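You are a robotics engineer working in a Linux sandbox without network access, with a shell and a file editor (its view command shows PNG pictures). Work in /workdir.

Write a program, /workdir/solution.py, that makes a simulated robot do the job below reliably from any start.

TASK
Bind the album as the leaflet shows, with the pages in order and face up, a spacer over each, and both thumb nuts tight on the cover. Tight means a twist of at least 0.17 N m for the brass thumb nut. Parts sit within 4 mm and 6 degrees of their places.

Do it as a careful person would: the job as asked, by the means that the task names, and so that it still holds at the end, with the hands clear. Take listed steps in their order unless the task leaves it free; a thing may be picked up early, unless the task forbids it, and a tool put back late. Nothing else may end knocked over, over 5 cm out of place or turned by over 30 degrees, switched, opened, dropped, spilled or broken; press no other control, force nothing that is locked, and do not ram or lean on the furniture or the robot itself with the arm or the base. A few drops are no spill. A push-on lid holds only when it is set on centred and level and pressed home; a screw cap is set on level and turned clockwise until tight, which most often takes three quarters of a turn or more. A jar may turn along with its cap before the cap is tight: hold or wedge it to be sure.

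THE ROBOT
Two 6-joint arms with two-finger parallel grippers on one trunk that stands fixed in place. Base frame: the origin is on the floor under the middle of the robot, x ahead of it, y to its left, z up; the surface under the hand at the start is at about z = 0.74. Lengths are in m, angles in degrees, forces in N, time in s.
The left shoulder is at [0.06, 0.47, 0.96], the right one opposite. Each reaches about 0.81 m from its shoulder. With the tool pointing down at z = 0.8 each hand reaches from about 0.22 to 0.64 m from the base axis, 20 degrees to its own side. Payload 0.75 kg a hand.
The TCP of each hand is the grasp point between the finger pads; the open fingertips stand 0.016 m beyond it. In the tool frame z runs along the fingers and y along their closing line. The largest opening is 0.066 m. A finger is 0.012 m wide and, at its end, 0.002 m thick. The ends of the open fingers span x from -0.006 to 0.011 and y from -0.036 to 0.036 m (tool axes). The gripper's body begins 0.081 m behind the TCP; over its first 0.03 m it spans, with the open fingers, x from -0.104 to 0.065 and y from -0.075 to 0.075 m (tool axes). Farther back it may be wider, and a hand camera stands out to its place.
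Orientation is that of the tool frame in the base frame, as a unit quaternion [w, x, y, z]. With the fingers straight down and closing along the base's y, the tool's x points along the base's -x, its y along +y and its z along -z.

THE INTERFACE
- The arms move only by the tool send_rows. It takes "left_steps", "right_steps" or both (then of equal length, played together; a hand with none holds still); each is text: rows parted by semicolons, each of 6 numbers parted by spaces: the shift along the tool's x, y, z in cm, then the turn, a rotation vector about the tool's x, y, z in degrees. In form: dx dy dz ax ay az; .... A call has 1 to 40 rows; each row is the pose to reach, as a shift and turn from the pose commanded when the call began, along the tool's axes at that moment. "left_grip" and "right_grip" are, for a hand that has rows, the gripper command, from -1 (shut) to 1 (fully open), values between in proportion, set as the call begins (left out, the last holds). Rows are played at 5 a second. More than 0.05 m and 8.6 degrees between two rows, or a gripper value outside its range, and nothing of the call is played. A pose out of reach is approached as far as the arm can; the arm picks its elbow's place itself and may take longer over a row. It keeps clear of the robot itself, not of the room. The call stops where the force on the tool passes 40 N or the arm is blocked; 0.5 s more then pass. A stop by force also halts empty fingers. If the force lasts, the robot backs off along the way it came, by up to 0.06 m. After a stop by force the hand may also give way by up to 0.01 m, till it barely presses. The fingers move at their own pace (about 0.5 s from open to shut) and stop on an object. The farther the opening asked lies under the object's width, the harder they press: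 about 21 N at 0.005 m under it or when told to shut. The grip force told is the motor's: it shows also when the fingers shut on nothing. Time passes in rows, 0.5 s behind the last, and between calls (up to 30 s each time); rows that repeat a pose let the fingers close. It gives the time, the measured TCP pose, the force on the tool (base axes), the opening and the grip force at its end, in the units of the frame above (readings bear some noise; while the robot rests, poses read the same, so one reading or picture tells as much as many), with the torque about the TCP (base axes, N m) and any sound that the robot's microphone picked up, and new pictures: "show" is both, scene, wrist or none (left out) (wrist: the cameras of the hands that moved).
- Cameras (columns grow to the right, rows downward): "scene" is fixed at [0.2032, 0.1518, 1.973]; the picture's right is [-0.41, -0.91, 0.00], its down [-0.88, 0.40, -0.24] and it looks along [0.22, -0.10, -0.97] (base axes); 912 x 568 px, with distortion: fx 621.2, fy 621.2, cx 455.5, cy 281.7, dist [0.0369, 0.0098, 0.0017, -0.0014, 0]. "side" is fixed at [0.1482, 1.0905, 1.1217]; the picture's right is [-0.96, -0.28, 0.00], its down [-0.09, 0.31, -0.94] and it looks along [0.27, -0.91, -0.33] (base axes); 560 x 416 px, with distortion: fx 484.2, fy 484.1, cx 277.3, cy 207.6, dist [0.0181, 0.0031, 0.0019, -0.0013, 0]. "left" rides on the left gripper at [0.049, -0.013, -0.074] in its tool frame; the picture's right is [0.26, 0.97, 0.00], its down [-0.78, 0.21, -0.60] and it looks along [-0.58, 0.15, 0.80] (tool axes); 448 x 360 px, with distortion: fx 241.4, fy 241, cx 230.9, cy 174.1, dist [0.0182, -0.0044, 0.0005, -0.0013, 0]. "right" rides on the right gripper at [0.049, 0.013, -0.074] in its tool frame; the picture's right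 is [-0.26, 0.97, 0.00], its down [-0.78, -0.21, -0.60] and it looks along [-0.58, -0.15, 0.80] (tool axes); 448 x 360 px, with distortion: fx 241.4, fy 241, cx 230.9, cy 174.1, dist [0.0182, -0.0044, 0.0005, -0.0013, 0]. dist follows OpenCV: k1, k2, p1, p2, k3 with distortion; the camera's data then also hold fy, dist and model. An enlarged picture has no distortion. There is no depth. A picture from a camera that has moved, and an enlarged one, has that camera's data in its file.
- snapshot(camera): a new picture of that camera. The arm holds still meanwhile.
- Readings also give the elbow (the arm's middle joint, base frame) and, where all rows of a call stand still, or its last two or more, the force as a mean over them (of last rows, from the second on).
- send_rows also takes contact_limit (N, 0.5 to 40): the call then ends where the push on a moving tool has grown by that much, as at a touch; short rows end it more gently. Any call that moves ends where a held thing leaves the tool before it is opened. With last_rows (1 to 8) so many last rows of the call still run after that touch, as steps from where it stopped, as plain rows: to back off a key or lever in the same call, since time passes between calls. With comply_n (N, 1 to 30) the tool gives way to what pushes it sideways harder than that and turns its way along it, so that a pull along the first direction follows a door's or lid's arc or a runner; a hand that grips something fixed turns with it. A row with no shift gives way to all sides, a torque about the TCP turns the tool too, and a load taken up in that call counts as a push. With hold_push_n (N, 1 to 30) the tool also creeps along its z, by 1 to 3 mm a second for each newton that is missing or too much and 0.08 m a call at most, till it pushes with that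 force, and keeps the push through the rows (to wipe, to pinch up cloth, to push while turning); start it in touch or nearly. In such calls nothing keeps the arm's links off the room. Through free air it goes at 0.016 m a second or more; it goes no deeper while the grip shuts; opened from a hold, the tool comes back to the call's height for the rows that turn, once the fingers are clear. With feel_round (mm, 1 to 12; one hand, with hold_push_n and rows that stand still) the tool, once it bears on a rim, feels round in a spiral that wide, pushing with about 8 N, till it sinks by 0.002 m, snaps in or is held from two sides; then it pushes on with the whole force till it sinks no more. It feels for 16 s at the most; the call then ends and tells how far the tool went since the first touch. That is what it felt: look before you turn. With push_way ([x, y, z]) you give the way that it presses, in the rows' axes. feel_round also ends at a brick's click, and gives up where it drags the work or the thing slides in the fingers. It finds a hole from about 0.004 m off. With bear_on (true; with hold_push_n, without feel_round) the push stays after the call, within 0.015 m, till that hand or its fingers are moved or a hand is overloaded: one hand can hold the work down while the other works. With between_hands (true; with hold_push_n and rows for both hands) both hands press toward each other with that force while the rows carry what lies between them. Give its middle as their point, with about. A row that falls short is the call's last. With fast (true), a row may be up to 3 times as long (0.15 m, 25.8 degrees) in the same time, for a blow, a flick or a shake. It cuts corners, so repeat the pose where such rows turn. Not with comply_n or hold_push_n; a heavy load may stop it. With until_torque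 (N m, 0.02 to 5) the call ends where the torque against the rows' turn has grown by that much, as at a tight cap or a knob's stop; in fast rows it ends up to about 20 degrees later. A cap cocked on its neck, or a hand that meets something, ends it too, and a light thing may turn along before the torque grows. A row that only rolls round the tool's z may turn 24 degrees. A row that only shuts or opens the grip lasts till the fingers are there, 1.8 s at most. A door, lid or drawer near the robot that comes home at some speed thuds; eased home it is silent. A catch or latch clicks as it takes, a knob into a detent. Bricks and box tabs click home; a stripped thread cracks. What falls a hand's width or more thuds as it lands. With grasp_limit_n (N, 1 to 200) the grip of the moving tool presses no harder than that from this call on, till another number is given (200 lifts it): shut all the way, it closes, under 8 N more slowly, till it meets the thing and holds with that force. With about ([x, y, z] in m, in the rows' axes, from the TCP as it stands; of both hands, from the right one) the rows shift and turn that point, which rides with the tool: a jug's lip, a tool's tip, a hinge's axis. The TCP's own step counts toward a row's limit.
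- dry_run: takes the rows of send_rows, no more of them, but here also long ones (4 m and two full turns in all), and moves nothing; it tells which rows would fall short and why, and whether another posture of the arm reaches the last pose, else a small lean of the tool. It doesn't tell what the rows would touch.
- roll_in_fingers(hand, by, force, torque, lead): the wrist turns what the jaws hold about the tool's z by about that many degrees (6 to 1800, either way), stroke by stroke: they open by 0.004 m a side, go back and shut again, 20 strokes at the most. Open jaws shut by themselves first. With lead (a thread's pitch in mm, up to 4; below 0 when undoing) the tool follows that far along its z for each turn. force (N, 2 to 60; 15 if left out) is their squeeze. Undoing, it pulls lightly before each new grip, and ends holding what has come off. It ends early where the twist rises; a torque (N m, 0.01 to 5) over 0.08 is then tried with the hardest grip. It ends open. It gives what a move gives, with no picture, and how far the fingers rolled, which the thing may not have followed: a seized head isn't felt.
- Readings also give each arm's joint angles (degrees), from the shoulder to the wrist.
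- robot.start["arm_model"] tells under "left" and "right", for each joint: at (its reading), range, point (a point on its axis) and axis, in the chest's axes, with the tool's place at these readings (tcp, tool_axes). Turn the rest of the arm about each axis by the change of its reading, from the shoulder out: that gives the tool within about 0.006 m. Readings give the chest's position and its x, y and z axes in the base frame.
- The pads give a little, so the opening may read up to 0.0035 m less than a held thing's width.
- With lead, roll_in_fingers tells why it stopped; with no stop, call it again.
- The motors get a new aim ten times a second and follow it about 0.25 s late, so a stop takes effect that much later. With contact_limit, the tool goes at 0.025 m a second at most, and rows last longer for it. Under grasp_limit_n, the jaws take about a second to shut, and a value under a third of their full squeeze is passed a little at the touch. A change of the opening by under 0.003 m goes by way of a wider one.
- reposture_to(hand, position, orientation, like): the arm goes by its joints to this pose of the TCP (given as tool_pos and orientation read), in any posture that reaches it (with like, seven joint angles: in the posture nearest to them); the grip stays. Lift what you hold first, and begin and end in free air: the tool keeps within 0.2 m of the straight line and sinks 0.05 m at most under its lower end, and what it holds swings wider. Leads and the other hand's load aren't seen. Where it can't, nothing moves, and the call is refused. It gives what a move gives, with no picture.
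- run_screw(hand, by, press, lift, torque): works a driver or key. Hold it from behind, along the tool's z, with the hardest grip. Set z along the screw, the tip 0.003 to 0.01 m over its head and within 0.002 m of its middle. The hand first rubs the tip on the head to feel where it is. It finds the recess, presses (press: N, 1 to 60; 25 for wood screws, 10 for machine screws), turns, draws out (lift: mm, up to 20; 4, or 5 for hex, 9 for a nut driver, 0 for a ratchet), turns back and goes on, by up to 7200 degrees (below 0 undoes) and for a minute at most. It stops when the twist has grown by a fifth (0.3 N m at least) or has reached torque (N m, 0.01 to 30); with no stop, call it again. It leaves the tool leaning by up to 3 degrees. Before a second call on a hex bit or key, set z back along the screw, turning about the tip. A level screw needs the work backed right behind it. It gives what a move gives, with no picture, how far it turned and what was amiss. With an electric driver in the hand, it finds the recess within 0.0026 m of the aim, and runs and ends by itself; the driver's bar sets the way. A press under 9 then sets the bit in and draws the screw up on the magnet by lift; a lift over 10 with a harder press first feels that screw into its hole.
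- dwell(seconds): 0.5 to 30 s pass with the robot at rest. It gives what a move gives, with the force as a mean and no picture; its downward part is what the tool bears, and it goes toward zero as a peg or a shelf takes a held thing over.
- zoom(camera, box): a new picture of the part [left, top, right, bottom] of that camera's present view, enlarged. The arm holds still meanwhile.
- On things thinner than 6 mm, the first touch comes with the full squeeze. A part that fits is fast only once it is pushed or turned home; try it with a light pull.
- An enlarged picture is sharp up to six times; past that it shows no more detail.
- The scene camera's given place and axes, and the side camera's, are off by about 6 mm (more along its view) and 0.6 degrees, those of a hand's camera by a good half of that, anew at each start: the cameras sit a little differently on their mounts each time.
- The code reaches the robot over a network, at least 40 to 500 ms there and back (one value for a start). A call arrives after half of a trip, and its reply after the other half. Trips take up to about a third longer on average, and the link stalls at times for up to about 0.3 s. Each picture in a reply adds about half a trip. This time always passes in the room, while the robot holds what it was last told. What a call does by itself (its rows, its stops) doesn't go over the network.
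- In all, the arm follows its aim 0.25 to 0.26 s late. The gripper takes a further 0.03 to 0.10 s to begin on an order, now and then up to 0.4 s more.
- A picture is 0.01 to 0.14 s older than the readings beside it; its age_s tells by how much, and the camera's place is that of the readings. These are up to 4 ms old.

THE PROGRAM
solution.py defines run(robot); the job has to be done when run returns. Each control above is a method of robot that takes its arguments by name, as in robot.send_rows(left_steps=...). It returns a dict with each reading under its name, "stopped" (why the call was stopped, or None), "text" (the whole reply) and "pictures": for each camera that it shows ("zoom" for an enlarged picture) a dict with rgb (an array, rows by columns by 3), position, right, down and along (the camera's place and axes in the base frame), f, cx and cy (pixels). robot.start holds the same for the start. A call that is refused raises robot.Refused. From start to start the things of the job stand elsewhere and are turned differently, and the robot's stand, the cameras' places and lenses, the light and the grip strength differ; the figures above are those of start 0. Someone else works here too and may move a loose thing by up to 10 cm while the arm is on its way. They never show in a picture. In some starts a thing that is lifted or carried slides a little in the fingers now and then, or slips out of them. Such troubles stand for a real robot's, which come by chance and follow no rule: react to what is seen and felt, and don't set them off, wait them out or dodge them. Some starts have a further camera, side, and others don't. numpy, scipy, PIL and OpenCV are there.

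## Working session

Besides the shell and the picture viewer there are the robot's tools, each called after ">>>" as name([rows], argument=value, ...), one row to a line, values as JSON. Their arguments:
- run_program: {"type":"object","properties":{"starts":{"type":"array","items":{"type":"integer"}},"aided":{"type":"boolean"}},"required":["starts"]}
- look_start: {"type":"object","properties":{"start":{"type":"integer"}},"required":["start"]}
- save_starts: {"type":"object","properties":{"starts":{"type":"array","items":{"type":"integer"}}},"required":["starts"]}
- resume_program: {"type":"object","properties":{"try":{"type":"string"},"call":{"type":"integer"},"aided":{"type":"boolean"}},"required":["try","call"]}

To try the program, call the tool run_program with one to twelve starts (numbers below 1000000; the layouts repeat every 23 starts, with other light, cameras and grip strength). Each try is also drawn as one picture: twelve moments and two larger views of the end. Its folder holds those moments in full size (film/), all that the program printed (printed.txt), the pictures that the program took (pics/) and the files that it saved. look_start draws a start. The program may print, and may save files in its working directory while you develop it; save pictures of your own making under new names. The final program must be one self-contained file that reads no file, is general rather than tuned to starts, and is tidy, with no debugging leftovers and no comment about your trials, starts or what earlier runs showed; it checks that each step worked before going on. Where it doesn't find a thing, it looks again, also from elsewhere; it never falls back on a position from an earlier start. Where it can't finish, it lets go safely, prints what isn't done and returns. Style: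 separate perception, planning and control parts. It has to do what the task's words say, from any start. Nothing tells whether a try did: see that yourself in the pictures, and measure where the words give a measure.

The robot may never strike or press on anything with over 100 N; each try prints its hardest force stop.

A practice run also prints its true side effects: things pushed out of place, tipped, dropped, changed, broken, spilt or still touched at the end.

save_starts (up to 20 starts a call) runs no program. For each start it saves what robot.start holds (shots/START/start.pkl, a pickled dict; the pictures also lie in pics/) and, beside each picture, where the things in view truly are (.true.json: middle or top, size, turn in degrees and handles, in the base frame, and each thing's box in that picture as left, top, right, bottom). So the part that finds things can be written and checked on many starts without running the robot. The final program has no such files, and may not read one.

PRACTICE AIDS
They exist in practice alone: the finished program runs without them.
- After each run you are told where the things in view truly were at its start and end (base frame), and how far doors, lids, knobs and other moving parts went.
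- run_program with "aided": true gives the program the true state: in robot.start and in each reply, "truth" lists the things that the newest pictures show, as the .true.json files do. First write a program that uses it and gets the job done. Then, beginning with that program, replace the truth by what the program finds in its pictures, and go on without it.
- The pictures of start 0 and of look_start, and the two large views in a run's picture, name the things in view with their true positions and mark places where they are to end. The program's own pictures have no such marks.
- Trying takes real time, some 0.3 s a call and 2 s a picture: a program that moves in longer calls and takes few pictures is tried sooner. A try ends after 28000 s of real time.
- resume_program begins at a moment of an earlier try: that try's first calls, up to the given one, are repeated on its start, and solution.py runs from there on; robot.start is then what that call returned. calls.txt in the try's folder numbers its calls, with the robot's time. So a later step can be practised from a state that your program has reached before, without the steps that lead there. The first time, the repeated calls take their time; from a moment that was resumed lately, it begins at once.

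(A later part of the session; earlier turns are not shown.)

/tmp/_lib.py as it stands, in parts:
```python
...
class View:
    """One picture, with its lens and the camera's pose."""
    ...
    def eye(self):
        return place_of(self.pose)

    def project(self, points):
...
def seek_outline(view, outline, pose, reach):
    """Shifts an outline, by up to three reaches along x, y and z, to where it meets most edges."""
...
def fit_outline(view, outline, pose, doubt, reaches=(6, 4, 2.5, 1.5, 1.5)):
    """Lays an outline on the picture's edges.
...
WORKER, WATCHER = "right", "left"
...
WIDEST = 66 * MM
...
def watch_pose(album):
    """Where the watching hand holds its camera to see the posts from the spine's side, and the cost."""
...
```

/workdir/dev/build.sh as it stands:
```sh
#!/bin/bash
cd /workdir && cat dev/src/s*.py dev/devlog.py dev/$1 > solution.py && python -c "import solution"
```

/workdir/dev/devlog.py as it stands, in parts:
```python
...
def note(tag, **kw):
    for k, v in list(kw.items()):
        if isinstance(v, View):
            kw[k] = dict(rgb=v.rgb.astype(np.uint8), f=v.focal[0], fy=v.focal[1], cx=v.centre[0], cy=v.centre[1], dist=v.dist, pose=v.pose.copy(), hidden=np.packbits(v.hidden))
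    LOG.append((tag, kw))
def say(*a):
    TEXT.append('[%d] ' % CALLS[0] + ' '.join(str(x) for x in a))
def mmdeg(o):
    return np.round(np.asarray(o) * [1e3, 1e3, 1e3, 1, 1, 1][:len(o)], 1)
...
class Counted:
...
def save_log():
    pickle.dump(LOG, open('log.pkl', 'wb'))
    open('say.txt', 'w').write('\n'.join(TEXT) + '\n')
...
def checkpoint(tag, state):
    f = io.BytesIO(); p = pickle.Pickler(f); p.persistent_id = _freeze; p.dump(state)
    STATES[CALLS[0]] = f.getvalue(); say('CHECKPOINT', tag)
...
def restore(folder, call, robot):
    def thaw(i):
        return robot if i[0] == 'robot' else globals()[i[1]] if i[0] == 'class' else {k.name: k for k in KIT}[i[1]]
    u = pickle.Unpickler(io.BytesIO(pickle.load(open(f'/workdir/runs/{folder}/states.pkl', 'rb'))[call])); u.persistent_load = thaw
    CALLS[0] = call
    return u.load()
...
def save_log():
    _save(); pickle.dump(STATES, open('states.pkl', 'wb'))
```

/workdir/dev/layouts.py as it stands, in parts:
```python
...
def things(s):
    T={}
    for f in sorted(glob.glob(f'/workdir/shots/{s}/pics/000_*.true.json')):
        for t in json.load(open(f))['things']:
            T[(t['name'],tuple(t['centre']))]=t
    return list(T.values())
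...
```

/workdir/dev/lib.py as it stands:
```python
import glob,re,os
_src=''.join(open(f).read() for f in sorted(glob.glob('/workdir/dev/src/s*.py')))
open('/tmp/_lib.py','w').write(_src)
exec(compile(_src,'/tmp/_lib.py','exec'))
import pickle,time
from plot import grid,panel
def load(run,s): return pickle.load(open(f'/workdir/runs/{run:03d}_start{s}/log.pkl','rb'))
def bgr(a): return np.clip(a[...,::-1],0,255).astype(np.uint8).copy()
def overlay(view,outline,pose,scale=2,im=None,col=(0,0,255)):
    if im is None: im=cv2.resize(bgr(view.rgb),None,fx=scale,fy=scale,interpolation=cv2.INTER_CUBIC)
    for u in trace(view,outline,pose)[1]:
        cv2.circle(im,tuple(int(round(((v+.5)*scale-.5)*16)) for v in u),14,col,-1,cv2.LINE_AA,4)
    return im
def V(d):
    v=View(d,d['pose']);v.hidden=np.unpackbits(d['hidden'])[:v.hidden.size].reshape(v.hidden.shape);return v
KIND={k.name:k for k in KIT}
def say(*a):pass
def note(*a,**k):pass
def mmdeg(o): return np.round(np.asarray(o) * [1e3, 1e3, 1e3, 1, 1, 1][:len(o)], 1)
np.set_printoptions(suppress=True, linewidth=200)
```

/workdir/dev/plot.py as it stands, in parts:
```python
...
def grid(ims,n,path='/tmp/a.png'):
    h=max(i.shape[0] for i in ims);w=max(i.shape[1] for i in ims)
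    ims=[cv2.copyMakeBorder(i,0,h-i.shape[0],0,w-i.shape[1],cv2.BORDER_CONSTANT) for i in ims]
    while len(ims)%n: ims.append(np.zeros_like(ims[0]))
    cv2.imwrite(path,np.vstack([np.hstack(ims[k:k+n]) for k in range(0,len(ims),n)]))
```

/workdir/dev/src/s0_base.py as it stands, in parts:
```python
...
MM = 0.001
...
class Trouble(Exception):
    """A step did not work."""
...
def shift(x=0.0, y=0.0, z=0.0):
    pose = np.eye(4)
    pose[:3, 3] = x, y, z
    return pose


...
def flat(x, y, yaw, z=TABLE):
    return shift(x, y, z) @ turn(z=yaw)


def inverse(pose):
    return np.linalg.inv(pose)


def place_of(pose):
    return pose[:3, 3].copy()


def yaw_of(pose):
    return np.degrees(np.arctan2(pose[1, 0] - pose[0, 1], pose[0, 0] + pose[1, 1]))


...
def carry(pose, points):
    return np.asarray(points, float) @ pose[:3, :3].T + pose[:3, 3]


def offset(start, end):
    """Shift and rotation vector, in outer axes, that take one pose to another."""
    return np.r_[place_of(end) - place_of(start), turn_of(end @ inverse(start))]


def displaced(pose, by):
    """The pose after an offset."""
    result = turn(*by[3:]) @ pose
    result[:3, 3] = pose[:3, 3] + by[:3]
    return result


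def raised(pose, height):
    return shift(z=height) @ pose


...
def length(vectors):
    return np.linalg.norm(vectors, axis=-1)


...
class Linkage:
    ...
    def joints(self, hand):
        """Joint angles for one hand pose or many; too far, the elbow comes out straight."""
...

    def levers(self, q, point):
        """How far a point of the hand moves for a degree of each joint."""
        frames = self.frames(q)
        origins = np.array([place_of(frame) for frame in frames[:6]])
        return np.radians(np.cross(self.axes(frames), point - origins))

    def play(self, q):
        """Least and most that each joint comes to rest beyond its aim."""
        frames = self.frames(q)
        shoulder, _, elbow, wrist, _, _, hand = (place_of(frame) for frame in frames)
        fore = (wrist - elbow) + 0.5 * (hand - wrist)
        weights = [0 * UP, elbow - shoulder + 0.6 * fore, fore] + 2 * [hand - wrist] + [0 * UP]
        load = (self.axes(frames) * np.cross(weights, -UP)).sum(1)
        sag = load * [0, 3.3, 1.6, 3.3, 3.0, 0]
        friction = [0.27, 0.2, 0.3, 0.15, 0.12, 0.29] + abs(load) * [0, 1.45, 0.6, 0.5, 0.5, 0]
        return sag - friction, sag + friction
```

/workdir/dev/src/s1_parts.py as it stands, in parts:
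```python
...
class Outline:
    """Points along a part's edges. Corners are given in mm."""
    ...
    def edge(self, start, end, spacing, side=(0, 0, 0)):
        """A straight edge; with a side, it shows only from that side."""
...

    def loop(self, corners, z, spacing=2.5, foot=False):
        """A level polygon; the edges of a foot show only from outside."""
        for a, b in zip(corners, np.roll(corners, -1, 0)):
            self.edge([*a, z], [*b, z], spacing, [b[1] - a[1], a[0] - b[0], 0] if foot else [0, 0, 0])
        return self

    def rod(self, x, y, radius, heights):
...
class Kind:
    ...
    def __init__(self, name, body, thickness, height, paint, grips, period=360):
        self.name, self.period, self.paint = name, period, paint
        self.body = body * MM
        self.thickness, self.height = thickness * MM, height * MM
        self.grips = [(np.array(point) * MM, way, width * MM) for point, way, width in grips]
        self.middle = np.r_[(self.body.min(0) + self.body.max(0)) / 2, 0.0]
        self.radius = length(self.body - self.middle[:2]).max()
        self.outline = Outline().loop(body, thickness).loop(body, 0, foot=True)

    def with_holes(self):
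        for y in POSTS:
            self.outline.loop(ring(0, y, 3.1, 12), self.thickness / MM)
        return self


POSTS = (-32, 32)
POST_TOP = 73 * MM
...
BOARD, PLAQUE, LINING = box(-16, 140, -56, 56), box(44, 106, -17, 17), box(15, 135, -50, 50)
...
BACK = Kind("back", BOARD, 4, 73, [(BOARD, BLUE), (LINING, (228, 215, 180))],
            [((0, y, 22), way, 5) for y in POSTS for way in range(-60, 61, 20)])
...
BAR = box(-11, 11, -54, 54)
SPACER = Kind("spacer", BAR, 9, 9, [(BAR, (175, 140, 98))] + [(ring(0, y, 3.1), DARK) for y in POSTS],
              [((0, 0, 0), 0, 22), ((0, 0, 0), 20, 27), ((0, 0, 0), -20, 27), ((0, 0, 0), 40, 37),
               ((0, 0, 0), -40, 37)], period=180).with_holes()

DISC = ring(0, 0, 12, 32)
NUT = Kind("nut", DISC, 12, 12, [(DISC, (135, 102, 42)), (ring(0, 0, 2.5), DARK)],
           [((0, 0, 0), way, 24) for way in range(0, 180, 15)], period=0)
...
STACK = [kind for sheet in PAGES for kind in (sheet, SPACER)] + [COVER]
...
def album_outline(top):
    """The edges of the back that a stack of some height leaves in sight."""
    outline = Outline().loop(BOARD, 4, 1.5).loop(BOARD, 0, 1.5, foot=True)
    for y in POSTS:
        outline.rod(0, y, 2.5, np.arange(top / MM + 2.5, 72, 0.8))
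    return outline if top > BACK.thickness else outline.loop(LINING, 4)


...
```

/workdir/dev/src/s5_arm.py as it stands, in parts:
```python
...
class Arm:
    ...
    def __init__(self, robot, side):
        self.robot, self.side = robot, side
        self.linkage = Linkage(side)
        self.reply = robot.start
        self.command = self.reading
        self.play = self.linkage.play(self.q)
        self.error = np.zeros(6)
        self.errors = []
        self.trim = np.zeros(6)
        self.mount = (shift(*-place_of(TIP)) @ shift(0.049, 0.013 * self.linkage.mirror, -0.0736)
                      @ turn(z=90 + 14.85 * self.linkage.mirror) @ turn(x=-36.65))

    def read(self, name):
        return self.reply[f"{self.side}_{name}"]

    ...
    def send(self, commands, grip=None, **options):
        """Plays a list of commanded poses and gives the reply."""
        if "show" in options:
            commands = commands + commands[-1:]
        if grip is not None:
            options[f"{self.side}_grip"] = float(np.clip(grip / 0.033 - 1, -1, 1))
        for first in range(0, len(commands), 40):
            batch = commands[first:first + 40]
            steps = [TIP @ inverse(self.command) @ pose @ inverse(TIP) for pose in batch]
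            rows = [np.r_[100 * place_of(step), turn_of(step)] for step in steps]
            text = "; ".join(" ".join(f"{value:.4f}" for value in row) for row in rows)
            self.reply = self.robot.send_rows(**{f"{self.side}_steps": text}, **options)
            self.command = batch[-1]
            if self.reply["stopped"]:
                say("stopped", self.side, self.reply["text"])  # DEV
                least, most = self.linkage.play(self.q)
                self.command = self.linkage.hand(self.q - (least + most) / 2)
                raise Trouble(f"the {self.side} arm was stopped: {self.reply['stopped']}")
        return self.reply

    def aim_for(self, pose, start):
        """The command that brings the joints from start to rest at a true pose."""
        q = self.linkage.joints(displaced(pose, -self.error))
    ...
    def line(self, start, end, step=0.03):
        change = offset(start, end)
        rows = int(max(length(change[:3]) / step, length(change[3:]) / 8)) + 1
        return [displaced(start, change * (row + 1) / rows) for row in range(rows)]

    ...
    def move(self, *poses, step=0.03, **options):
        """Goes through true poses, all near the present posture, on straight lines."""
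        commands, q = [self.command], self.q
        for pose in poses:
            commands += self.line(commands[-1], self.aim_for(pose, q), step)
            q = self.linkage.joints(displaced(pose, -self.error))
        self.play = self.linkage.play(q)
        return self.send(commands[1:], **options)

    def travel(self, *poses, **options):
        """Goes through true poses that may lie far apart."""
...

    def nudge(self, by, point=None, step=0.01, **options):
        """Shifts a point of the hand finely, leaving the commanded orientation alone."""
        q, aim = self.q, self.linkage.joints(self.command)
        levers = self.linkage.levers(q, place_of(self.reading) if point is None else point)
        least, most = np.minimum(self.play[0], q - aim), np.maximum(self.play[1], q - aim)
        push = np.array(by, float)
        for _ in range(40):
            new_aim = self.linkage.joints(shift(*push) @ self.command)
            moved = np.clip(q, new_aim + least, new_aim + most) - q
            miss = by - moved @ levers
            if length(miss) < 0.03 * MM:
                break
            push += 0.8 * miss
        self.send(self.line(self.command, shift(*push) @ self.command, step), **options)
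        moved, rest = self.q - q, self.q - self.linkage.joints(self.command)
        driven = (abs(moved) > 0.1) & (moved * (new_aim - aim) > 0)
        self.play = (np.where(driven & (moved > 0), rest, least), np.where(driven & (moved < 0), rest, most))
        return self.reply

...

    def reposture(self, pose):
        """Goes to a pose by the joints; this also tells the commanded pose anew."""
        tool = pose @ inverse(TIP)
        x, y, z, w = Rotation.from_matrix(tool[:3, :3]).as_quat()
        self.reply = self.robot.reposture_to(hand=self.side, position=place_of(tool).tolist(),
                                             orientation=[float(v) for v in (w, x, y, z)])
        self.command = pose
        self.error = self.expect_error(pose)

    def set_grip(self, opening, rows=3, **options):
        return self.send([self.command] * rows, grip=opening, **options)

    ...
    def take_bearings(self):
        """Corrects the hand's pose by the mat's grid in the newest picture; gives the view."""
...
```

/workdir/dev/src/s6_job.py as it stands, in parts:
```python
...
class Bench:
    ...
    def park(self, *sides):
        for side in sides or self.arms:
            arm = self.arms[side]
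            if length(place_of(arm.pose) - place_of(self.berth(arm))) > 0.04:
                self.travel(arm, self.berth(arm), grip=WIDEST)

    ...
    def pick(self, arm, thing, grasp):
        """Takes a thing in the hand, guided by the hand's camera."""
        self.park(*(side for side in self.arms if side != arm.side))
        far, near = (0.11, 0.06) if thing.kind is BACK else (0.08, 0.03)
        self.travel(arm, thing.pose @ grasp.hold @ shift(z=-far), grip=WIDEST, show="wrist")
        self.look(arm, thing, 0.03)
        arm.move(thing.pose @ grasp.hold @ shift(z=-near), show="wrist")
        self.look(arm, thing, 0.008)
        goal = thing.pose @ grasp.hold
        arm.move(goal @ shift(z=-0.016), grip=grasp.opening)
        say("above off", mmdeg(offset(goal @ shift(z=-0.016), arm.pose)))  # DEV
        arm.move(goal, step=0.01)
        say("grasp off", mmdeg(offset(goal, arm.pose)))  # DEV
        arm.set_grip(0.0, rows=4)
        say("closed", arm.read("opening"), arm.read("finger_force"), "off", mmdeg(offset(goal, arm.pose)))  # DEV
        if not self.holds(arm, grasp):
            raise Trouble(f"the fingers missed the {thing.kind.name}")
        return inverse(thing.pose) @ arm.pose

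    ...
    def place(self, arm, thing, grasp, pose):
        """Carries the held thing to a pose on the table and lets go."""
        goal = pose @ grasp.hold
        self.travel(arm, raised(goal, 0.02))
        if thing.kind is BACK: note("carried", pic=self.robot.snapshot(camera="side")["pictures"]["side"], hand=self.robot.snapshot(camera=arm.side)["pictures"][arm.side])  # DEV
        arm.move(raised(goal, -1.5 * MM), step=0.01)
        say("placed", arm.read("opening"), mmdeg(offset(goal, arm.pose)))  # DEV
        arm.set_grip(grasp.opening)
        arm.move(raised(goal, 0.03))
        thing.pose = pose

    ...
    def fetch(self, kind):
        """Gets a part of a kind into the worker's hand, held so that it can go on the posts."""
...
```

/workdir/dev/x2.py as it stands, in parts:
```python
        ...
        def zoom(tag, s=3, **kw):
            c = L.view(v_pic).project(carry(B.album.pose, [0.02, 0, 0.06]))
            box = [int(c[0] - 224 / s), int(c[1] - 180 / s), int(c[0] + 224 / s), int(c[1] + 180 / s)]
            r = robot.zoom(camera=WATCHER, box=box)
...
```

```bash
cd /workdir; cat runs/019*/say.txt
```

```text
[55] A [ 0.76  0.44 -1.62 -0.16  0.01 -0.41] [-0.4   0.49  0.1  -0.03 -0.08 -0.09]
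[56] A [ 0.39  0.71  0.32 -0.05  0.24 -0.3 ] [-0.46  0.27  0.08  0.09 -0.07 -0.32]
[57] A [ 0.57  0.37 -0.33  0.07  0.02 -0.18] [-0.32  0.3   0.1  -0.21 -0.06 -0.14]
[58] A [ 0.7  -0.27 -1.6  -0.04 -0.1  -0.18] [-0.27  0.42  0.16 -0.23 -0.09 -0.08]
[59] A [ 1.04  0.87 -1.27  0.08 -0.21 -0.18] [-0.33  0.46 -0.03 -0.42  0.04 -0.02]
[60] A [-0.38 -0.09 -0.55 -0.05  0.13 -0.3 ] [-0.25  0.36  0.09 -0.01 -0.11 -0.06]
[61] A [ 0.1  -0.49 -0.7  -0.04 -0.1  -0.3 ] [-0.17  0.33  0.09 -0.22  0.07  0.14]
[62] B [-0.2  -0.5  -0.8  -0.15 -0.11 -0.18] [-0.19  0.44 -0.06 -0.14  0.2  -0.04]
[63] B [ 1.   -0.31 -1.5  -0.27 -0.11 -0.07] [-0.4   0.5   0.01 -0.06  0.16 -0.41]
[64] B [ 0.8  -0.03 -1.5  -0.27 -0.11 -0.19] [-0.39  0.53 -0.04 -0.06  0.18 -0.29]
[65] B [ 0.6  -0.03 -1.2  -0.27 -0.11 -0.19] [-0.36  0.52 -0.09 -0.06  0.24 -0.26]
[66] B [ 0.4   0.13 -0.8  -0.15 -0.11 -0.07] [-0.33  0.48 -0.13 -0.15  0.22 -0.29]
[67] B [ 0.8  -0.61 -1.5  -0.27 -0.11 -0.07] [-0.35  0.48  0.04 -0.06  0.15 -0.37]
[68] B [ 0.5   0.03 -1.1  -0.15 -0.11 -0.07] [-0.33  0.49 -0.08 -0.15  0.16 -0.3 ]
[69] C [ 0.4   0.2  -0.6  -0.15 -0.11 -0.18] [-0.32  0.45 -0.12 -0.15  0.25 -0.17]
[70] C [ 0.36  0.1   0.17 -0.16  0.01 -0.18] [-0.36  0.34 -0.08 -0.04  0.25 -0.26]
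[71] C [ 0.6  -0.4  -0.4  -0.15 -0.11 -0.18] [-0.29  0.34  0.01 -0.14  0.23 -0.14]
[72] C [ 0.26 -0.5  -0.43 -0.16  0.01 -0.18] [-0.29  0.33  0.06 -0.04  0.11 -0.2 ]
[73] C [-0.04 -0.4  -0.23 -0.16  0.01 -0.18] [-0.27  0.35 -0.02 -0.04  0.16 -0.18]
[74] C [ 0.1  -0.64 -0.9  -0.27 -0.11 -0.18] [-0.25  0.46 -0.07 -0.06  0.27 -0.15]
[75] D [ 0.1  -0.74 -1.1  -0.27 -0.11 -0.18] [-0.24  0.47 -0.04 -0.06  0.23 -0.14]
[76] D [ 0.3  -1.04 -0.9  -0.27 -0.11 -0.18] [-0.24  0.39  0.04 -0.06  0.23 -0.14]
[77] D [ 0.3  -1.14 -1.   -0.27 -0.11 -0.18] [-0.23  0.39  0.07 -0.06  0.21 -0.13]
[78] Ex [ 0.4  -1.24 -1.2  -0.27 -0.11 -0.18] [-0.27  0.44  0.04 -0.06  0.19 -0.17]
[79] Ex [ 0.4  -1.34 -1.3  -0.27 -0.11 -0.18] [-0.3   0.49 -0.02 -0.06  0.19 -0.2 ]
[80] Ex [ 0.54 -1.65 -1.57 -0.38 -0.23 -0.07] [-0.33  0.62 -0.19 -0.08  0.4  -0.33]
[81] Ex [ 0.64 -1.75 -1.97 -0.38 -0.23 -0.07] [-0.37  0.68 -0.21 -0.08  0.35 -0.37]
[82] Ex [ 1.13 -2.41 -2.77 -0.49 -0.23 -0.19] [-0.43  0.72 -0.08  0.01  0.28 -0.36]
[83] Ex [ 1.23 -2.61 -2.87 -0.49 -0.23 -0.19] [-0.46  0.75 -0.1   0.01  0.27 -0.39]
[84] Ex [ 1.33 -2.91 -3.17 -0.49 -0.23 -0.19] [-0.48  0.78 -0.08  0.01  0.22 -0.42]
[85] Ex [ 1.33 -2.91 -3.27 -0.49 -0.23 -0.19] [-0.51  0.84 -0.15  0.01  0.23 -0.45]
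[86] Ex [ 0.83 -3.61 -3.67 -0.49 -0.23 -0.19] [-0.43  0.9  -0.14  0.02  0.17 -0.37]
[87] Ex [ 1.17 -4.14 -4.24 -0.61 -0.35 -0.19] [-0.45  0.99 -0.19 -0.    0.29 -0.38]
[88] Ez [ 1.47 -4.78 -4.64 -0.72 -0.35 -0.19] [-0.47  0.93 -0.11  0.08  0.36 -0.45]
[89] Ez [ 0.83 -4.51 -4.27 -0.49 -0.23 -0.19] [-0.39  0.8  -0.07  0.02  0.2  -0.33]
[90] Ez [ 0.83 -4.61 -4.37 -0.49 -0.23 -0.19] [-0.38  0.74 -0.08  0.02  0.26 -0.32]
[91] Ez [ 0.6  -4.51 -4.3  -0.5  -0.12 -0.19] [-0.41  0.69 -0.09  0.12  0.25 -0.41]
[92] Ez [ 0.53 -4.37 -4.67 -0.38 -0.23 -0.19] [-0.32  0.67 -0.14 -0.07  0.29 -0.21]
[93] Ez [ 0.53 -4.57 -4.77 -0.38 -0.23 -0.19] [-0.3   0.6  -0.12 -0.07  0.35 -0.19]
[94] Ez [ 0.3  -4.43 -5.1  -0.27 -0.11 -0.19] [-0.3   0.55 -0.04 -0.05  0.16 -0.2 ]
[95] Ez [ 0.44 -4.63 -5.37 -0.27 -0.22 -0.19] [-0.25  0.51 -0.07 -0.16  0.3  -0.08]
[96] Ez [ 0.2  -4.53 -5.4  -0.27 -0.11 -0.19] [-0.28  0.47 -0.08 -0.05  0.27 -0.18]
[97] Ez [ 0.3  -4.63 -5.5  -0.27 -0.11 -0.19] [-0.28  0.41 -0.07 -0.05  0.33 -0.18]
[98] Eyaw [ 0.3  -4.73 -5.8  -0.27 -0.11 -0.19] [-0.27  0.42 -0.03 -0.05  0.27 -0.07]
[99] Eyaw [ 0.3  -5.01 -5.9  -0.27 -0.11 -0.07] [-0.26  0.42  0.   -0.05  0.24 -0.08]
[100] Eyaw [ 0.44 -5.25 -6.17 -0.38 -0.23 -0.07] [-0.25  0.49 -0.07 -0.07  0.41  0.05]
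[101] Eyaw [ 0.44 -5.35 -6.27 -0.38 -0.23 -0.07] [-0.24  0.48 -0.05 -0.07  0.38  0.15]
[102] Eyaw [ 0.87 -5.58 -7.44 -0.49 -0.35 -0.07] [-0.26  0.62 -0.02 -0.08  0.39  0.24]
[103] Eyaw [ 0.21 -5.72 -7.7  -0.38 -0.11  0.05] [-0.25  0.61  0.12  0.05  0.01  0.16]
[104] Eyaw [ 0.21 -5.99 -7.8  -0.38 -0.12  0.16] [-0.24  0.61  0.15  0.05 -0.02  0.15]
[105] Eyaw [ 0.31 -6.09 -7.9  -0.38 -0.12  0.16] [-0.24  0.6   0.19  0.05 -0.05  0.25]
[106] Eyaw [ 0.35 -6.29 -8.18 -0.38 -0.23  0.16] [-0.18  0.62  0.18 -0.06  0.01  0.47]
[107] Eyaw [ 0.45 -6.39 -8.28 -0.38 -0.23  0.16] [-0.18  0.61  0.22 -0.05 -0.02  0.57]
[108] Eyaw [ 0.77 -7.17 -8.38 -0.38 -0.24  0.62] [-0.21  0.58  0.29 -0.06 -0.06  0.19]
[109] Eyaw [ 0.47 -7.81 -8.58 -0.49 -0.24  0.62] [-0.15  0.61  0.3   0.03 -0.01  0.29]
[110] Eyaw [ 0.47 -7.81 -8.68 -0.49 -0.24  0.62] [-0.16  0.62  0.31  0.03 -0.03  0.38]
[111] Eyaw [ 0.47 -7.81 -8.68 -0.49 -0.24  0.62] [-0.16  0.61  0.31  0.03 -0.03  0.48]
[111] real 54.402920722961426
```

```bash
cd /workdir; python - <<'EOF'
p='dev/src/s1_parts.py';s=open(p).read()
s=s.replace('''    def loop(self, corners, z, spacing=2.5, foot=False):
        """A level polygon; the edges of a foot show only from outside."""
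        for a, b in zip(corners, np.roll(corners, -1, 0)):
            self.edge([*a, z], [*b, z], spacing, [b[1] - a[1], a[0] - b[0], 0] if foot else [0, 0, 0])
        return self
''','''    def loop(self, corners, z, spacing=2.5, side=0):
        """A level polygon whose edges count from outside (side 1), from inside (-1) or always."""
        for a, b in zip(corners, np.roll(corners, -1, 0)):
            self.edge([*a, z], [*b, z], spacing, side * np.array([b[1] - a[1], a[0] - b[0], 0]))
        return self
''')
s=s.replace('''        self.outline = Outline().loop(body, thickness).loop(body, 0, foot=True)
''','''        self.outline = Outline().loop(body, thickness, side=0 if thickness > 5 else -1).loop(body, 0, side=1)
''')
s=s.replace("loop(BOARD, 0, 1.5, foot=True)","loop(BOARD, 0, 1.5, side=1)")
s=s.replace('''period=180).with_holes()
''','''period=180).with_holes()
for corner in BAR:
    SPACER.outline.edge([*corner, 0.5], [*corner, 8.5], 1.0, [corner[0], 0, 0])
''')
open(p,'w').write(s)
p='dev/src/s5_arm.py';s=open(p).read()
a=s.index('    def nudge(');b=s.index('    def reposture(')
s=s[:a]+'''    def aim_from_above(self, pose):
        """Joint angles at a true pose, the aims that bring them there while sinking, and a run-up to these."""
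        q, below = (self.linkage.joints(displaced(raised(pose, z), -self.error)) for z in (0, -0.01))
        least, most = self.linkage.play(q)
        way = np.where((below - q) * [0, 1, 1, 0, 1, 0] < 0, -1, 1)
        aim = q - np.where(way > 0, least, most) + self.trim
        return q, aim, aim - way * (most - least + 0.5)

    def settle(self, pose, learning=0.4):
        """Sinks to a true pose, each joint always coming from the same side, and learns from the miss."""
        q, aim, run_up = self.aim_from_above(pose)
        command, run_up = self.linkage.hand(aim), raised(self.linkage.hand(run_up), 3 * MM)
        self.send(self.line(self.command, run_up, 0.02) + [run_up] + self.line(run_up, command, 0.005) + [command])
        self.trim = self.trim + learning * np.clip(q - self.q, -1, 1)

    def sink(self, start, end, step=0.004, **options):
        """Goes on from one true pose to a lower one, with the joints loaded as they are."""
        aim = self.linkage.joints(self.command) + self.aim_from_above(end)[1] - self.aim_from_above(start)[1]
        commands = self.line(self.command, self.linkage.hand(aim), step)
        return self.send(commands + commands[-1:], **options)

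'''+s[b:]
s=s.replace("        self.play = self.linkage.play(q)\n","").replace("        self.play = self.linkage.play(self.q)\n","")
s=s.replace('''                raise Trouble(f"the {self.side} arm was stopped: {self.reply['stopped']}")
''','''                raise Trouble(f"the {self.side} arm was stopped: {self.reply['stopped']}")
        if length(place_of(self.reading) - place_of(self.command)) > 0.035:
            say("short", self.side, self.reply["text"])  # DEV
            raise Trouble(f"the {self.side} arm fell short")
''')
open(p,'w').write(s)
p='dev/src/s0_base.py';s=open(p).read()
a=s.index('    def levers(');b=s.index('    def play(')
s=s[:a]+s[b:]
open(p,'w').write(s)
p='dev/src/s6_job.py';s=open(p).read()
s=s.replace('''        self.park(*(side for side in self.arms if side != arm.side))
        far''','''        if arm.side == WATCHER or thing.middle[1] > -0.24:
            self.park(WORKER if arm.side == WATCHER else WATCHER)
        far''')
s=s.replace('''        if thing.kind is BACK: note("carried", pic=self.robot.snapshot(camera="side")["pictures"]["side"], hand=self.robot.snapshot(camera=arm.side)["pictures"][arm.side])  # DEV
''','')
open(p,'w').write(s)
EOF
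cat > dev/src/s7_bind.py <<'EOF'


# =============================================================================
# Perception: watching the posts
# =============================================================================

class Watch:
    """The watcher's camera, which tells where a part is on or over the posts."""

    def __init__(self, bench):
        self.bench, self.arm = bench, bench.arms[WATCHER]
        self.album = bench.album.pose
        self.box = self.fix = self.post = None

    def take_post(self, top):
        """Brings the camera to the posts, unless it is there, and finds them."""
        hand = watch_pose(self.album)[0]
        for _ in range(3):
            miss = offset(hand, self.arm.pose)
            if self.post is self.arm.command and length(miss[:3]) < 0.015 and length(miss[3:]) < 3:
                break
            self.bench.travel(self.arm, hand, grip=WIDEST, show="wrist")
            view = self.arm.take_bearings()
            self.post = self.arm.command
            self.fix = view.pose @ inverse(View(self.arm.reply["pictures"][WATCHER]).pose)
            share = self.find_album(view, top, 16 * MM)
            corners = view.project(carry(self.album, [[-0.016, 0, 0], [0.14, 0, POST_TOP + 0.01]]))
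            middle, half = corners.mean(0), (np.ptp(corners[:, 1]) / 2 + 5) * np.array([1.245, 1])
            self.box = [int(value) for value in np.r_[middle - half, middle + half].clip(0)]
            say("post", view.gridded, "%.2f" % share, mmdeg(self.arm.error)[2:], self.box, mmdeg(offset(self.bench.album.pose, self.album)))  # DEV
            note("post", view=view, album=self.album, top=top)  # DEV

    def find_album(self, view, top, reach):
        if top > BACK.thickness:
            view.blocks.append((self.album, (-15, -55, 4), (139, 55, top / MM)))
        outline = album_outline(top)
        pose = seek_outline(view, outline, flat(*self.album[:2, 3], yaw_of(self.album)), (reach, reach, 0))
        self.album, share = fit_outline(view, outline, pose, (2 * MM, 2 * MM, 0.5 * MM, 0.15, 0.15, 2.0), (4, 2.5, 1.5, 1.5))
        return share

    def locate(self, kind, guess, top, reach, held=True):
        """The pose of a part in the album's frame."""
        view = View(self.bench.robot.zoom(camera=WATCHER, box=self.box)["pictures"]["zoom"])
        view.pose = self.fix @ view.pose
        before = self.album  # DEV
        low, high = kind.body.min(0) / MM, kind.body.max(0) / MM
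        if held:
            x = kind.grips[0][0][0] / MM
            view.blocks.append((self.album @ guess, (x - 25, -20, kind.thickness / MM + 0.5), (x + 25, 20, 90)))
        pose = seek_outline(view, kind.outline, self.album @ guess, (reach, reach, reach / 2))
        lean = 0.3 if kind is SPACER else 1.5
        pose, share = fit_outline(view, kind.outline, pose, (3 * MM, 3 * MM, 3 * MM, lean, lean, 1.5), (5, 3, 2, 1.5, 1.5))
        view.blocks = [(pose, (*low - 1, -1), (*high + 1, kind.thickness / MM + 1))]
        album_share = self.find_album(view, top, 3 * MM)
        note("sight", view=view, kind=kind.name, part=pose, album=self.album, before=before, guess=guess, top=top, reading=self.bench.arms[WORKER].reading, held=held)  # DEV
        say("sight", kind.name, "share %.2f %.2f" % (share, album_share), "rel", np.round(offset(np.eye(4), inverse(self.album) @ pose) * [1e3, 1e3, 1e3, 1, 1, 1], 2), "surprise", mmdeg(offset(guess, inverse(self.album) @ pose)), "album", mmdeg(offset(before, self.album)))  # DEV
        return inverse(self.album) @ pose


# =============================================================================
# Control: binding
# =============================================================================

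class Binder:
    """Threads parts on the posts."""

    HOVER, PLUNGE = 2.5 * MM, 8 * MM

    def __init__(self, bench):
        self.bench, self.arm = bench, bench.arms[WORKER]
        self.watch = Watch(bench)
        self.top = BACK.thickness
        self.between = None
        self.hold = None

    @property
    def album(self):
        return self.bench.album.pose

    @property
    def held(self):
        """The held part's pose in the album's frame."""
        return inverse(self.album) @ self.arm.pose @ inverse(self.hold)

    def hand_for(self, pose):
        return self.album @ pose @ self.hold

    def follow_album(self):
        """Carries the watcher's measure of the album over to the worker."""
        seen = self.watch.album
        if self.between is None:
            self.between = self.album[:2, 3] - seen[:2, 3]
        self.bench.album.pose = flat(*seen[:2, 3] + self.between, yaw_of(seen))

    def measure(self, kind, reach):
        pose = self.watch.locate(kind, self.held, self.top, reach)
        self.follow_album()
        self.hold = inverse(self.album @ pose) @ self.arm.pose
        return pose

    def line_up(self, goal):
        """Settles just over the posts until both holes are well placed."""
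        holes = np.array([[0, y * MM, 0] for y in POSTS])
        for attempt in range(12):
            self.arm.settle(self.hand_for(goal))
            miss = length((carry(self.held, holes) - carry(goal, holes))[:, :2]).max()
            say("  settle", np.round(offset(goal, self.held) * [1e3, 1e3, 1e3, 1, 1, 1], 2))  # DEV
            if miss < (0.4 + 0.03 * attempt) * MM:
                break

    def thread(self, kind):
        thing, grasp, self.hold = self.bench.fetch(kind)
        self.bench.travel(self.arm, self.hand_for(shift(z=POST_TOP + 0.014)), show="wrist" if kind is SPACER else "none")
        if kind is SPACER:
            self.arm.take_bearings()
        self.watch.take_post(self.top)
        self.follow_album()
        guess = self.held
        self.between += (self.album[:3, :3] @ (place_of(guess) - place_of(self.measure(kind, 8 * MM))))[:2]
        self.hold = shift(*(self.album[:2, 3] - self.watch.album[:2, 3] - self.between) @ self.album[:2, :2]) @ self.hold
        self.follow_album()
        for x, y in ((0, 0), (0, 0), (0.8, 0), (-0.8, 0), (0, 0.7), (0, -0.7), (1.5, 0), (-1.5, 0)):
            self.arm.settle(self.hand_for(shift(z=POST_TOP + 6 * MM)), 0.8)
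            self.measure(kind, 3 * MM)
            goal = shift(x * MM, y * MM, POST_TOP + self.HOVER)
            self.line_up(goal)
            self.arm.sink(self.hand_for(goal), self.hand_for(raised(goal, -self.PLUNGE)), 0.002)
            pose = self.measure(kind, 4 * MM)
            if carry(pose, [[0, y * MM, 0] for y in POSTS])[:, 2].max() < POST_TOP - 2 * MM:
                break
        else:
            raise Trouble(f"the {kind.name} does not go on the posts")
        checkpoint("threaded " + kind.name, self)  # DEV
        self.arm.sink(self.arm.pose, self.hand_for(shift(z=self.top + 2 * MM)), 0.008)
        self.measure(kind, 4 * MM)
        self.arm.sink(self.arm.pose, self.hand_for(shift(z=self.top - 0.5 * MM)))
        self.arm.set_grip(grasp.opening)
        self.arm.move(raised(self.arm.pose, POST_TOP + 0.025 - self.top))
        self.watch.locate(kind, shift(z=self.top), self.top, 3 * MM, held=False)
        self.top += kind.thickness
        self.bench.things.remove(thing)
        self.bench.loose.remove(kind)
EOF
cat > dev/x3.py <<'EOF'

def run(robot):
    robot = Counted(robot); t0 = time.time()
    try:
        B = restore('016_start2', 26, robot)
        for a in B.arms.values(): a.trim = np.zeros(6)
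        binder = Binder(B)
        for kind in STACK[:4]:
            binder.thread(kind); checkpoint('done ' + kind.name, binder)
    except Exception:
        say(traceback.format_exc())
    say('real', time.time() - t0)
    save_log()
EOF
grep CHECK runs/016_start2/say.txt; dev/build.sh x3.py
```

```text
[27] CHECKPOINT back
[45] CHECKPOINT picked
[55] CHECKPOINT hover
```

```bash
cd /workdir; python - <<'EOF'
p='dev/src/s7_bind.py';s=open(p).read()
s=s.replace('''        guess = self.held
        self.between += (self.album[:3, :3] @ (place_of(guess) - place_of(self.measure(kind, 8 * MM))))[:2]
        self.hold = shift(*(self.album[:2, 3] - self.watch.album[:2, 3] - self.between) @ self.album[:2, :2]) @ self.hold
        self.follow_album()
''','''        expected = self.held
        self.assume(shift(*self.bias) @ expected)
        self.bias = place_of(self.measure(kind, 8 * MM)) - place_of(expected)
''')
s=s.replace('''        self.hold = inverse(self.album @ pose) @ self.arm.pose
        return pose
''','''        self.assume(pose)
        return pose

    def assume(self, pose):
        self.hold = inverse(self.album @ pose) @ self.arm.pose
''')
s=s.replace("        self.hold = None\n","        self.hold = None\n        self.bias = np.zeros(3)\n")
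open(p,'w').write(s)
EOF
sed -i "s/'016_start2', 26/'016_start2', 27/" dev/x3.py; dev/build.sh x3.py
```

```text
(no output)
```

>>> resume_program(try="016_start2", call=27)

```text
start 2: the program ran to its end; ended at 236 s after 94 calls; force stops 0; side effects: none; picture: runs/020_start2/film.png
truly, at the start (base frame, m): album back middle [0.384, 0.013, 0.777], turned -101.0 degrees; orange album page middle [0.286, 0.199, 0.745], turned -89.0 degrees; album spacer middle [0.525, -0.14, 0.744], turned 94.0 degrees; green album page middle [0.318, -0.204, 0.745], turned -76.0 degrees; album spacer middle [0.495, -0.203, 0.744], turned -97.0 degrees; purple album page middle [0.57, 0.49, 0.745], turned 119.0 degrees; album spacer middle [0.485, -0.266, 0.744], turned -80.0 degrees; yellow album page middle [0.316, 0.431, 0.745], turned -91.0 degrees; album spacer middle [0.551, -0.077, 0.744], turned -107.0 degrees; pink album page middle [0.487, 0.223, 0.745], turned -73.0 degrees; album spacer middle [0.48, -0.394, 0.744], turned -163.0 degrees; album cover middle [0.326, -0.425, 0.747], turned 58.0 degrees; brass thumb nut middle [0.509, 0.096, 0.746], turned -37.0 degrees; brass thumb nut middle [0.281, 0.043, 0.746], turned 38.0 degrees
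truly, at the end (base frame, m): album back middle [0.359, -0.194, 0.777], turned -89.0 degrees; orange album page middle [0.358, -0.201, 0.75], turned -89.0 degrees; album spacer middle [0.525, -0.14, 0.744], turned 94.0 degrees; green album page middle [0.358, -0.201, 0.761], turned -89.0 degrees; album spacer middle [0.495, -0.203, 0.744], turned -97.0 degrees; purple album page middle [0.57, 0.49, 0.745], turned 119.0 degrees; album spacer middle [0.357, -0.132, 0.763], turned 91.0 degrees; yellow album page middle [0.316, 0.431, 0.745], turned -91.0 degrees; album spacer middle [0.551, -0.077, 0.744], turned -107.0 degrees; pink album page middle [0.487, 0.223, 0.745], turned -73.0 degrees; album spacer middle [0.358, -0.132, 0.751], turned 91.0 degrees; album cover middle [0.326, -0.425, 0.747], turned 58.0 degrees; brass thumb nut middle [0.509, 0.096, 0.746], turned -37.0 degrees; brass thumb nut middle [0.281, 0.043, 0.746], turned 38.0 degrees; album leaflet middle [0.778, 0.038, 0.873], turned -79.0 degrees
```

```bash
cd /workdir; grep -v -e ' off ' -e '\] look' runs/020*/say.txt
```

```text
[27] hop orange page left tilt 0 [0.296 0.201] -> [0.416 0.081] -120 []
[35] placed 0.0304 [-0.3  0.   2.3 -0.  -0.3  0. ]
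[37] fetch orange page tilt 0 cost 2.7
[47] post True 0.79 [ 5.7 -3.1  0.8  2.6] [135, 9, 307, 148] [-10.8   3.4   0.6  -0.    0.    0.2]
[48] sight orange page share 0.99 0.92 rel [-0.58  3.38 84.93 -0.56 -0.07 -0.66] surprise [ 0.5  3.7 -1.5 -0.4  0.1 -0.3] album [ 0.3 -0.5 -0.1 -0.2 -0.   0.1]
[50] sight orange page share 1.00 0.95 rel [-0.38  1.04 80.72  0.21  0.14 -0.17] surprise [-1.   0.9  1.3  0.2  0.1  0. ] album [ 0.  -0.   0.1  0.   0.  -0. ]
[51]   settle [ 0.32 -0.08 -1.31 -0.01 -0.21  0.05]
[53] sight orange page share 0.95 0.98 rel [-0.77 -0.24 67.04 -0.04 -0.01  0.03] surprise [-0.5 -0.2  0.5 -0.   0.1  0.1] album [-0.1  0.3 -0.2 -0.   0.   0. ]
[53] CHECKPOINT threaded orange page
[55] sight orange page share 0.95 0.93 rel [-1.69 -0.58  7.   -0.19 -0.03 -0.09] surprise [-1.2 -0.4  0.7 -0.3 -0.  -0. ] album [-0.3 -0.3 -0.4  0.2 -0.1  0.2]
[59] sight orange page share 0.92 0.95 rel [-1.88 -0.47  6.49 -0.08  0.   -0.01] surprise [-1.9 -0.5  2.5 -0.1  0.  -0. ] album [-0.1  0.   0.   0.   0.1 -0. ]
[59] CHECKPOINT done orange page
[59] fetch spacer tilt 0 cost 1.3
[66] sight spacer share 0.99 0.98 rel [ 0.19  3.02 86.59 -0.02  0.12  0.33] surprise [-0.5 -0.3  1.8 -0.1 -0.2  0.1] album [-0.  -0.4 -0.  -0.  -0.  -0. ]
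[68] sight spacer share 1.00 0.98 rel [-0.07  0.13 79.7  -0.36  0.13 -0.31] surprise [ 0.1 -0.1  0.2 -0.1 -0.1 -0.1] album [-0. -0. -0.  0. -0.  0.]
[69]   settle [ 0.29 -0.58 -0.89  0.34 -0.09 -0.09]
[70]   settle [ 0.36 -0.24  0.01  0.11  0.01  0.26]
[71]   settle [ 0.85 -0.44 -0.89 -0.23 -0.34  0.14]
[72]   settle [-0.21 -0.37 -0.39 -0.01 -0.1  -0.09]
[74] sight spacer share 1.00 0.96 rel [-0.73 -0.11 68.35 -0.01  0.19 -0.09] surprise [-0.3  0.1 -0.1 -0.1  0.1 -0. ] album [ 0.  -0.   0.1 -0.  -0.   0. ]
[74] CHECKPOINT threaded spacer
[76] sight spacer share 0.96 0.81 rel [-1.37  0.36  9.42  0.24  0.09 -0.59] surprise [ 1.1 -1.3 -0.   0.2  0.  -0.5] album [ 0.7  1.3  0.3 -0.   0.  -0.2]
[80] sight spacer share 0.98 0.87 rel [-1.94  0.82  8.43  0.35 -0.39  0.86] surprise [-1.9  0.8  2.4  0.3 -0.4  0.9] album [ 0.7  0.9 -0.5  0.2  0.4 -0.1]
[80] CHECKPOINT done spacer
[80] fetch green page tilt 0 cost 1.1
[87] sight green page share 0.99 0.95 rel [ 4.34  5.66 87.48 -0.02 -0.04 -0.93] surprise [ 2.2  2.4 -0.1 -0.   0.1 -0.9] album [ 0.2  0.3  0.5 -0.1 -0.4  0.7]
[89] sight green page share 1.00 0.96 rel [ 0.39  0.1  79.08  0.1  -0.08  0.03] surprise [-0.2 -0.2  0.2  0.   0.1  0. ] album [-0.  -0.   0.   0.   0.  -0.1]
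[90]   settle [-0.79 -0.76  1.05 -0.03  0.38 -0.08]
[91]   settle [ 0.04  1.   -0.5  -0.01 -0.19  0.14]
[92]   settle [-0.02 -0.03 -0.52 -0.02 -0.08  0.03]
[94] sight green page share 0.99 0.98 rel [-0.79  0.12 68.23 -0.11  0.04 -0.06] surprise [-0.2 -0.   0.3  0.   0.1 -0.1] album [-0.1  0.1 -0.   0.  -0.1  0. ]
[94] CHECKPOINT threaded green page
[96] sight green page share 0.99 0.94 rel [-1.14 -0.53 17.68 -0.01  0.34 -0.09] surprise [-0.4 -0.5  0.1 -0.1  0.2  0.2] album [-0.2  0.1  0.2 -0.   0.1 -0. ]
[100] sight green page share 0.92 0.93 rel [-1.33 -0.47 17.15 -0.11  0.18 -0.17] surprise [-1.3 -0.5  2.2 -0.1  0.2 -0.2] album [-0.1 -0.2 -0.1  0.  -0.   0.1]
[100] CHECKPOINT done green page
[100] fetch spacer tilt 0 cost 1.4
[107] sight spacer share 0.95 0.98 rel [ 3.02  6.32 86.56  0.69  0.58 -0.09] surprise [-0.6 -0.5 -0.7 -0.1 -0.3  0.2] album [-0.   0.2  0.1 -0.   0.  -0. ]
[109] sight spacer share 1.00 0.96 rel [-0.16  0.55 79.9  -0.13  0.41  0.12] surprise [-0.5 -0.4  0.6 -0.1 -0.   0.1] album [-0.  -0.1 -0.   0.  -0.   0. ]
[110]   settle [ 0.37 -1.53 -0.88 -0.01 -0.38 -0.13]
[111]   settle [-1.81 -0.36  0.83  0.1  -0.04 -0.13]
[112]   settle [ 0.18  0.48 -0.28 -0.01 -0.16  0.33]
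[113]   settle [-0.18  0.42 -0.27  0.1  -0.15 -0.01]
[115] sight spacer share 1.00 0.92 rel [-0.3  -0.24 67.97  0.05 -0.17  0.1 ] surprise [-0.  -0.3 -0.1 -0.1 -0.   0.1] album [-0.   0.1  0.   0.   0.  -0.1]
[115] CHECKPOINT threaded spacer
[117] sight spacer share 0.96 0.80 rel [-1.35 -0.51 19.91  0.09  0.04  0.09] surprise [-0.   0.   0.   0.  -0.   0.2] album [ 0.1  0.2  0.2 -0.   0.1 -0.1]
[121] sight spacer share 0.92 0.98 rel [-1.22 -0.59 18.44 -0.13 -0.04 -0.17] surprise [-1.2 -0.6  1.4 -0.1 -0.  -0.2] album [-0.2 -0.  -0.1 -0.  -0.1  0.1]
[121] CHECKPOINT done spacer
[121] real 133.0274052619934
```

```bash
cd /workdir/dev; python - <<'EOF'
from layouts import things
for s in (2,3,7):
  for t in things(s):
    if any(k in t['name'] for k in('back','cover','orange','nut')): print({k:v for k,v in t.items() if k!='box'})
EOF
cat > b5.py <<'EOF'
from lib import *
import sys
run,s=int(sys.argv[1]),int(sys.argv[2])
S=[kw for t,kw in load(run,s) if t=='sight'];ims=[]
for i in map(int,sys.argv[3:]):
    kw=S[i];v=V(kw['view']);k=KIND[kw['kind']];im=overlay(v,k.outline,kw['part'])
    low,high=k.body.min(0)/MM,k.body.max(0)/MM
    v.blocks=[(kw['part'],(*low-1,-1),(*high+1,k.thickness/MM+1))]+([(kw['album'],(-15,-55,4),(139,55,kw['top']/MM))] if kw['top']>0.0055 else [])
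    ims.append(overlay(v,album_outline(kw['top']),kw['album'],2,im,(0,255,0)))
grid(ims,2)
EOF
python b5.py 20 2 4 9 16 19
```

```text
{'name': 'album back', 'centre': [0.384, 0.013, 0.777], 'size': [0.156, 0.112, 0.073], 'yaw': -101.0, 'tilt': 0, 'foot_top_z': [0.74, 0.813]}
{'name': 'orange album page', 'centre': [0.286, 0.199, 0.745], 'size': [0.165, 0.108, 0.011], 'yaw': -89.0, 'tilt': 0, 'foot_top_z': [0.74, 0.751]}
{'name': 'album cover', 'centre': [0.326, -0.425, 0.747], 'size': [0.156, 0.112, 0.014], 'yaw': 58.0, 'tilt': 0, 'foot_top_z': [0.74, 0.754]}
{'name': 'brass thumb nut', 'centre': [0.509, 0.096, 0.746], 'size': [0.024, 0.024, 0.012], 'yaw': -37.0, 'tilt': 0, 'foot_top_z': [0.74, 0.752]}
{'name': 'brass thumb nut', 'centre': [0.281, 0.043, 0.746], 'size': [0.024, 0.024, 0.012], 'yaw': 38.0, 'tilt': 0, 'foot_top_z': [0.74, 0.752]}
{'name': 'album back', 'centre': [0.543, 0.022, 0.777], 'size': [0.156, 0.112, 0.073], 'yaw': 162.0, 'tilt': 0, 'foot_top_z': [0.74, 0.813]}
{'name': 'orange album page', 'centre': [0.314, 0.224, 0.745], 'size': [0.165, 0.108, 0.011], 'yaw': -72.0, 'tilt': 0, 'foot_top_z': [0.74, 0.751]}
{'name': 'album cover', 'centre': [0.33, -0.463, 0.747], 'size': [0.156, 0.112, 0.014], 'yaw': 92.0, 'tilt': 0, 'foot_top_z': [0.74, 0.754]}
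{'name': 'brass thumb nut', 'centre': [0.234, 0.057, 0.746], 'size': [0.024, 0.024, 0.012], 'yaw': -7.0, 'tilt': 0, 'foot_top_z': [0.74, 0.752]}
{'name': 'brass thumb nut', 'centre': [0.353, 0.058, 0.746], 'size': [0.024, 0.024, 0.012], 'yaw': 71.0, 'tilt': 0, 'foot_top_z': [0.74, 0.752]}
{'name': 'album back', 'centre': [0.455, 0.028, 0.777], 'size': [0.156, 0.112, 0.073], 'yaw': -8.0, 'tilt': 0, 'foot_top_z': [0.74, 0.813]}
{'name': 'orange album page', 'centre': [0.319, 0.225, 0.745], 'size': [0.165, 0.108, 0.011], 'yaw': -79.0, 'tilt': 0, 'foot_top_z': [0.74, 0.751]}
{'name': 'album cover', 'centre': [0.316, -0.415, 0.747], 'size': [0.156, 0.112, 0.014], 'yaw': -168.0, 'tilt': 0, 'foot_top_z': [0.74, 0.754]}
{'name': 'brass thumb nut', 'centre': [0.318, -0.039, 0.746], 'size': [0.024, 0.024, 0.012], 'yaw': -70.0, 'tilt': 0, 'foot_top_z': [0.74, 0.752]}
{'name': 'brass thumb nut', 'centre': [0.28, 0.016, 0.746], 'size': [0.024, 0.024, 0.012], 'yaw': -35.0, 'tilt': 0, 'foot_top_z': [0.74, 0.752]}
```

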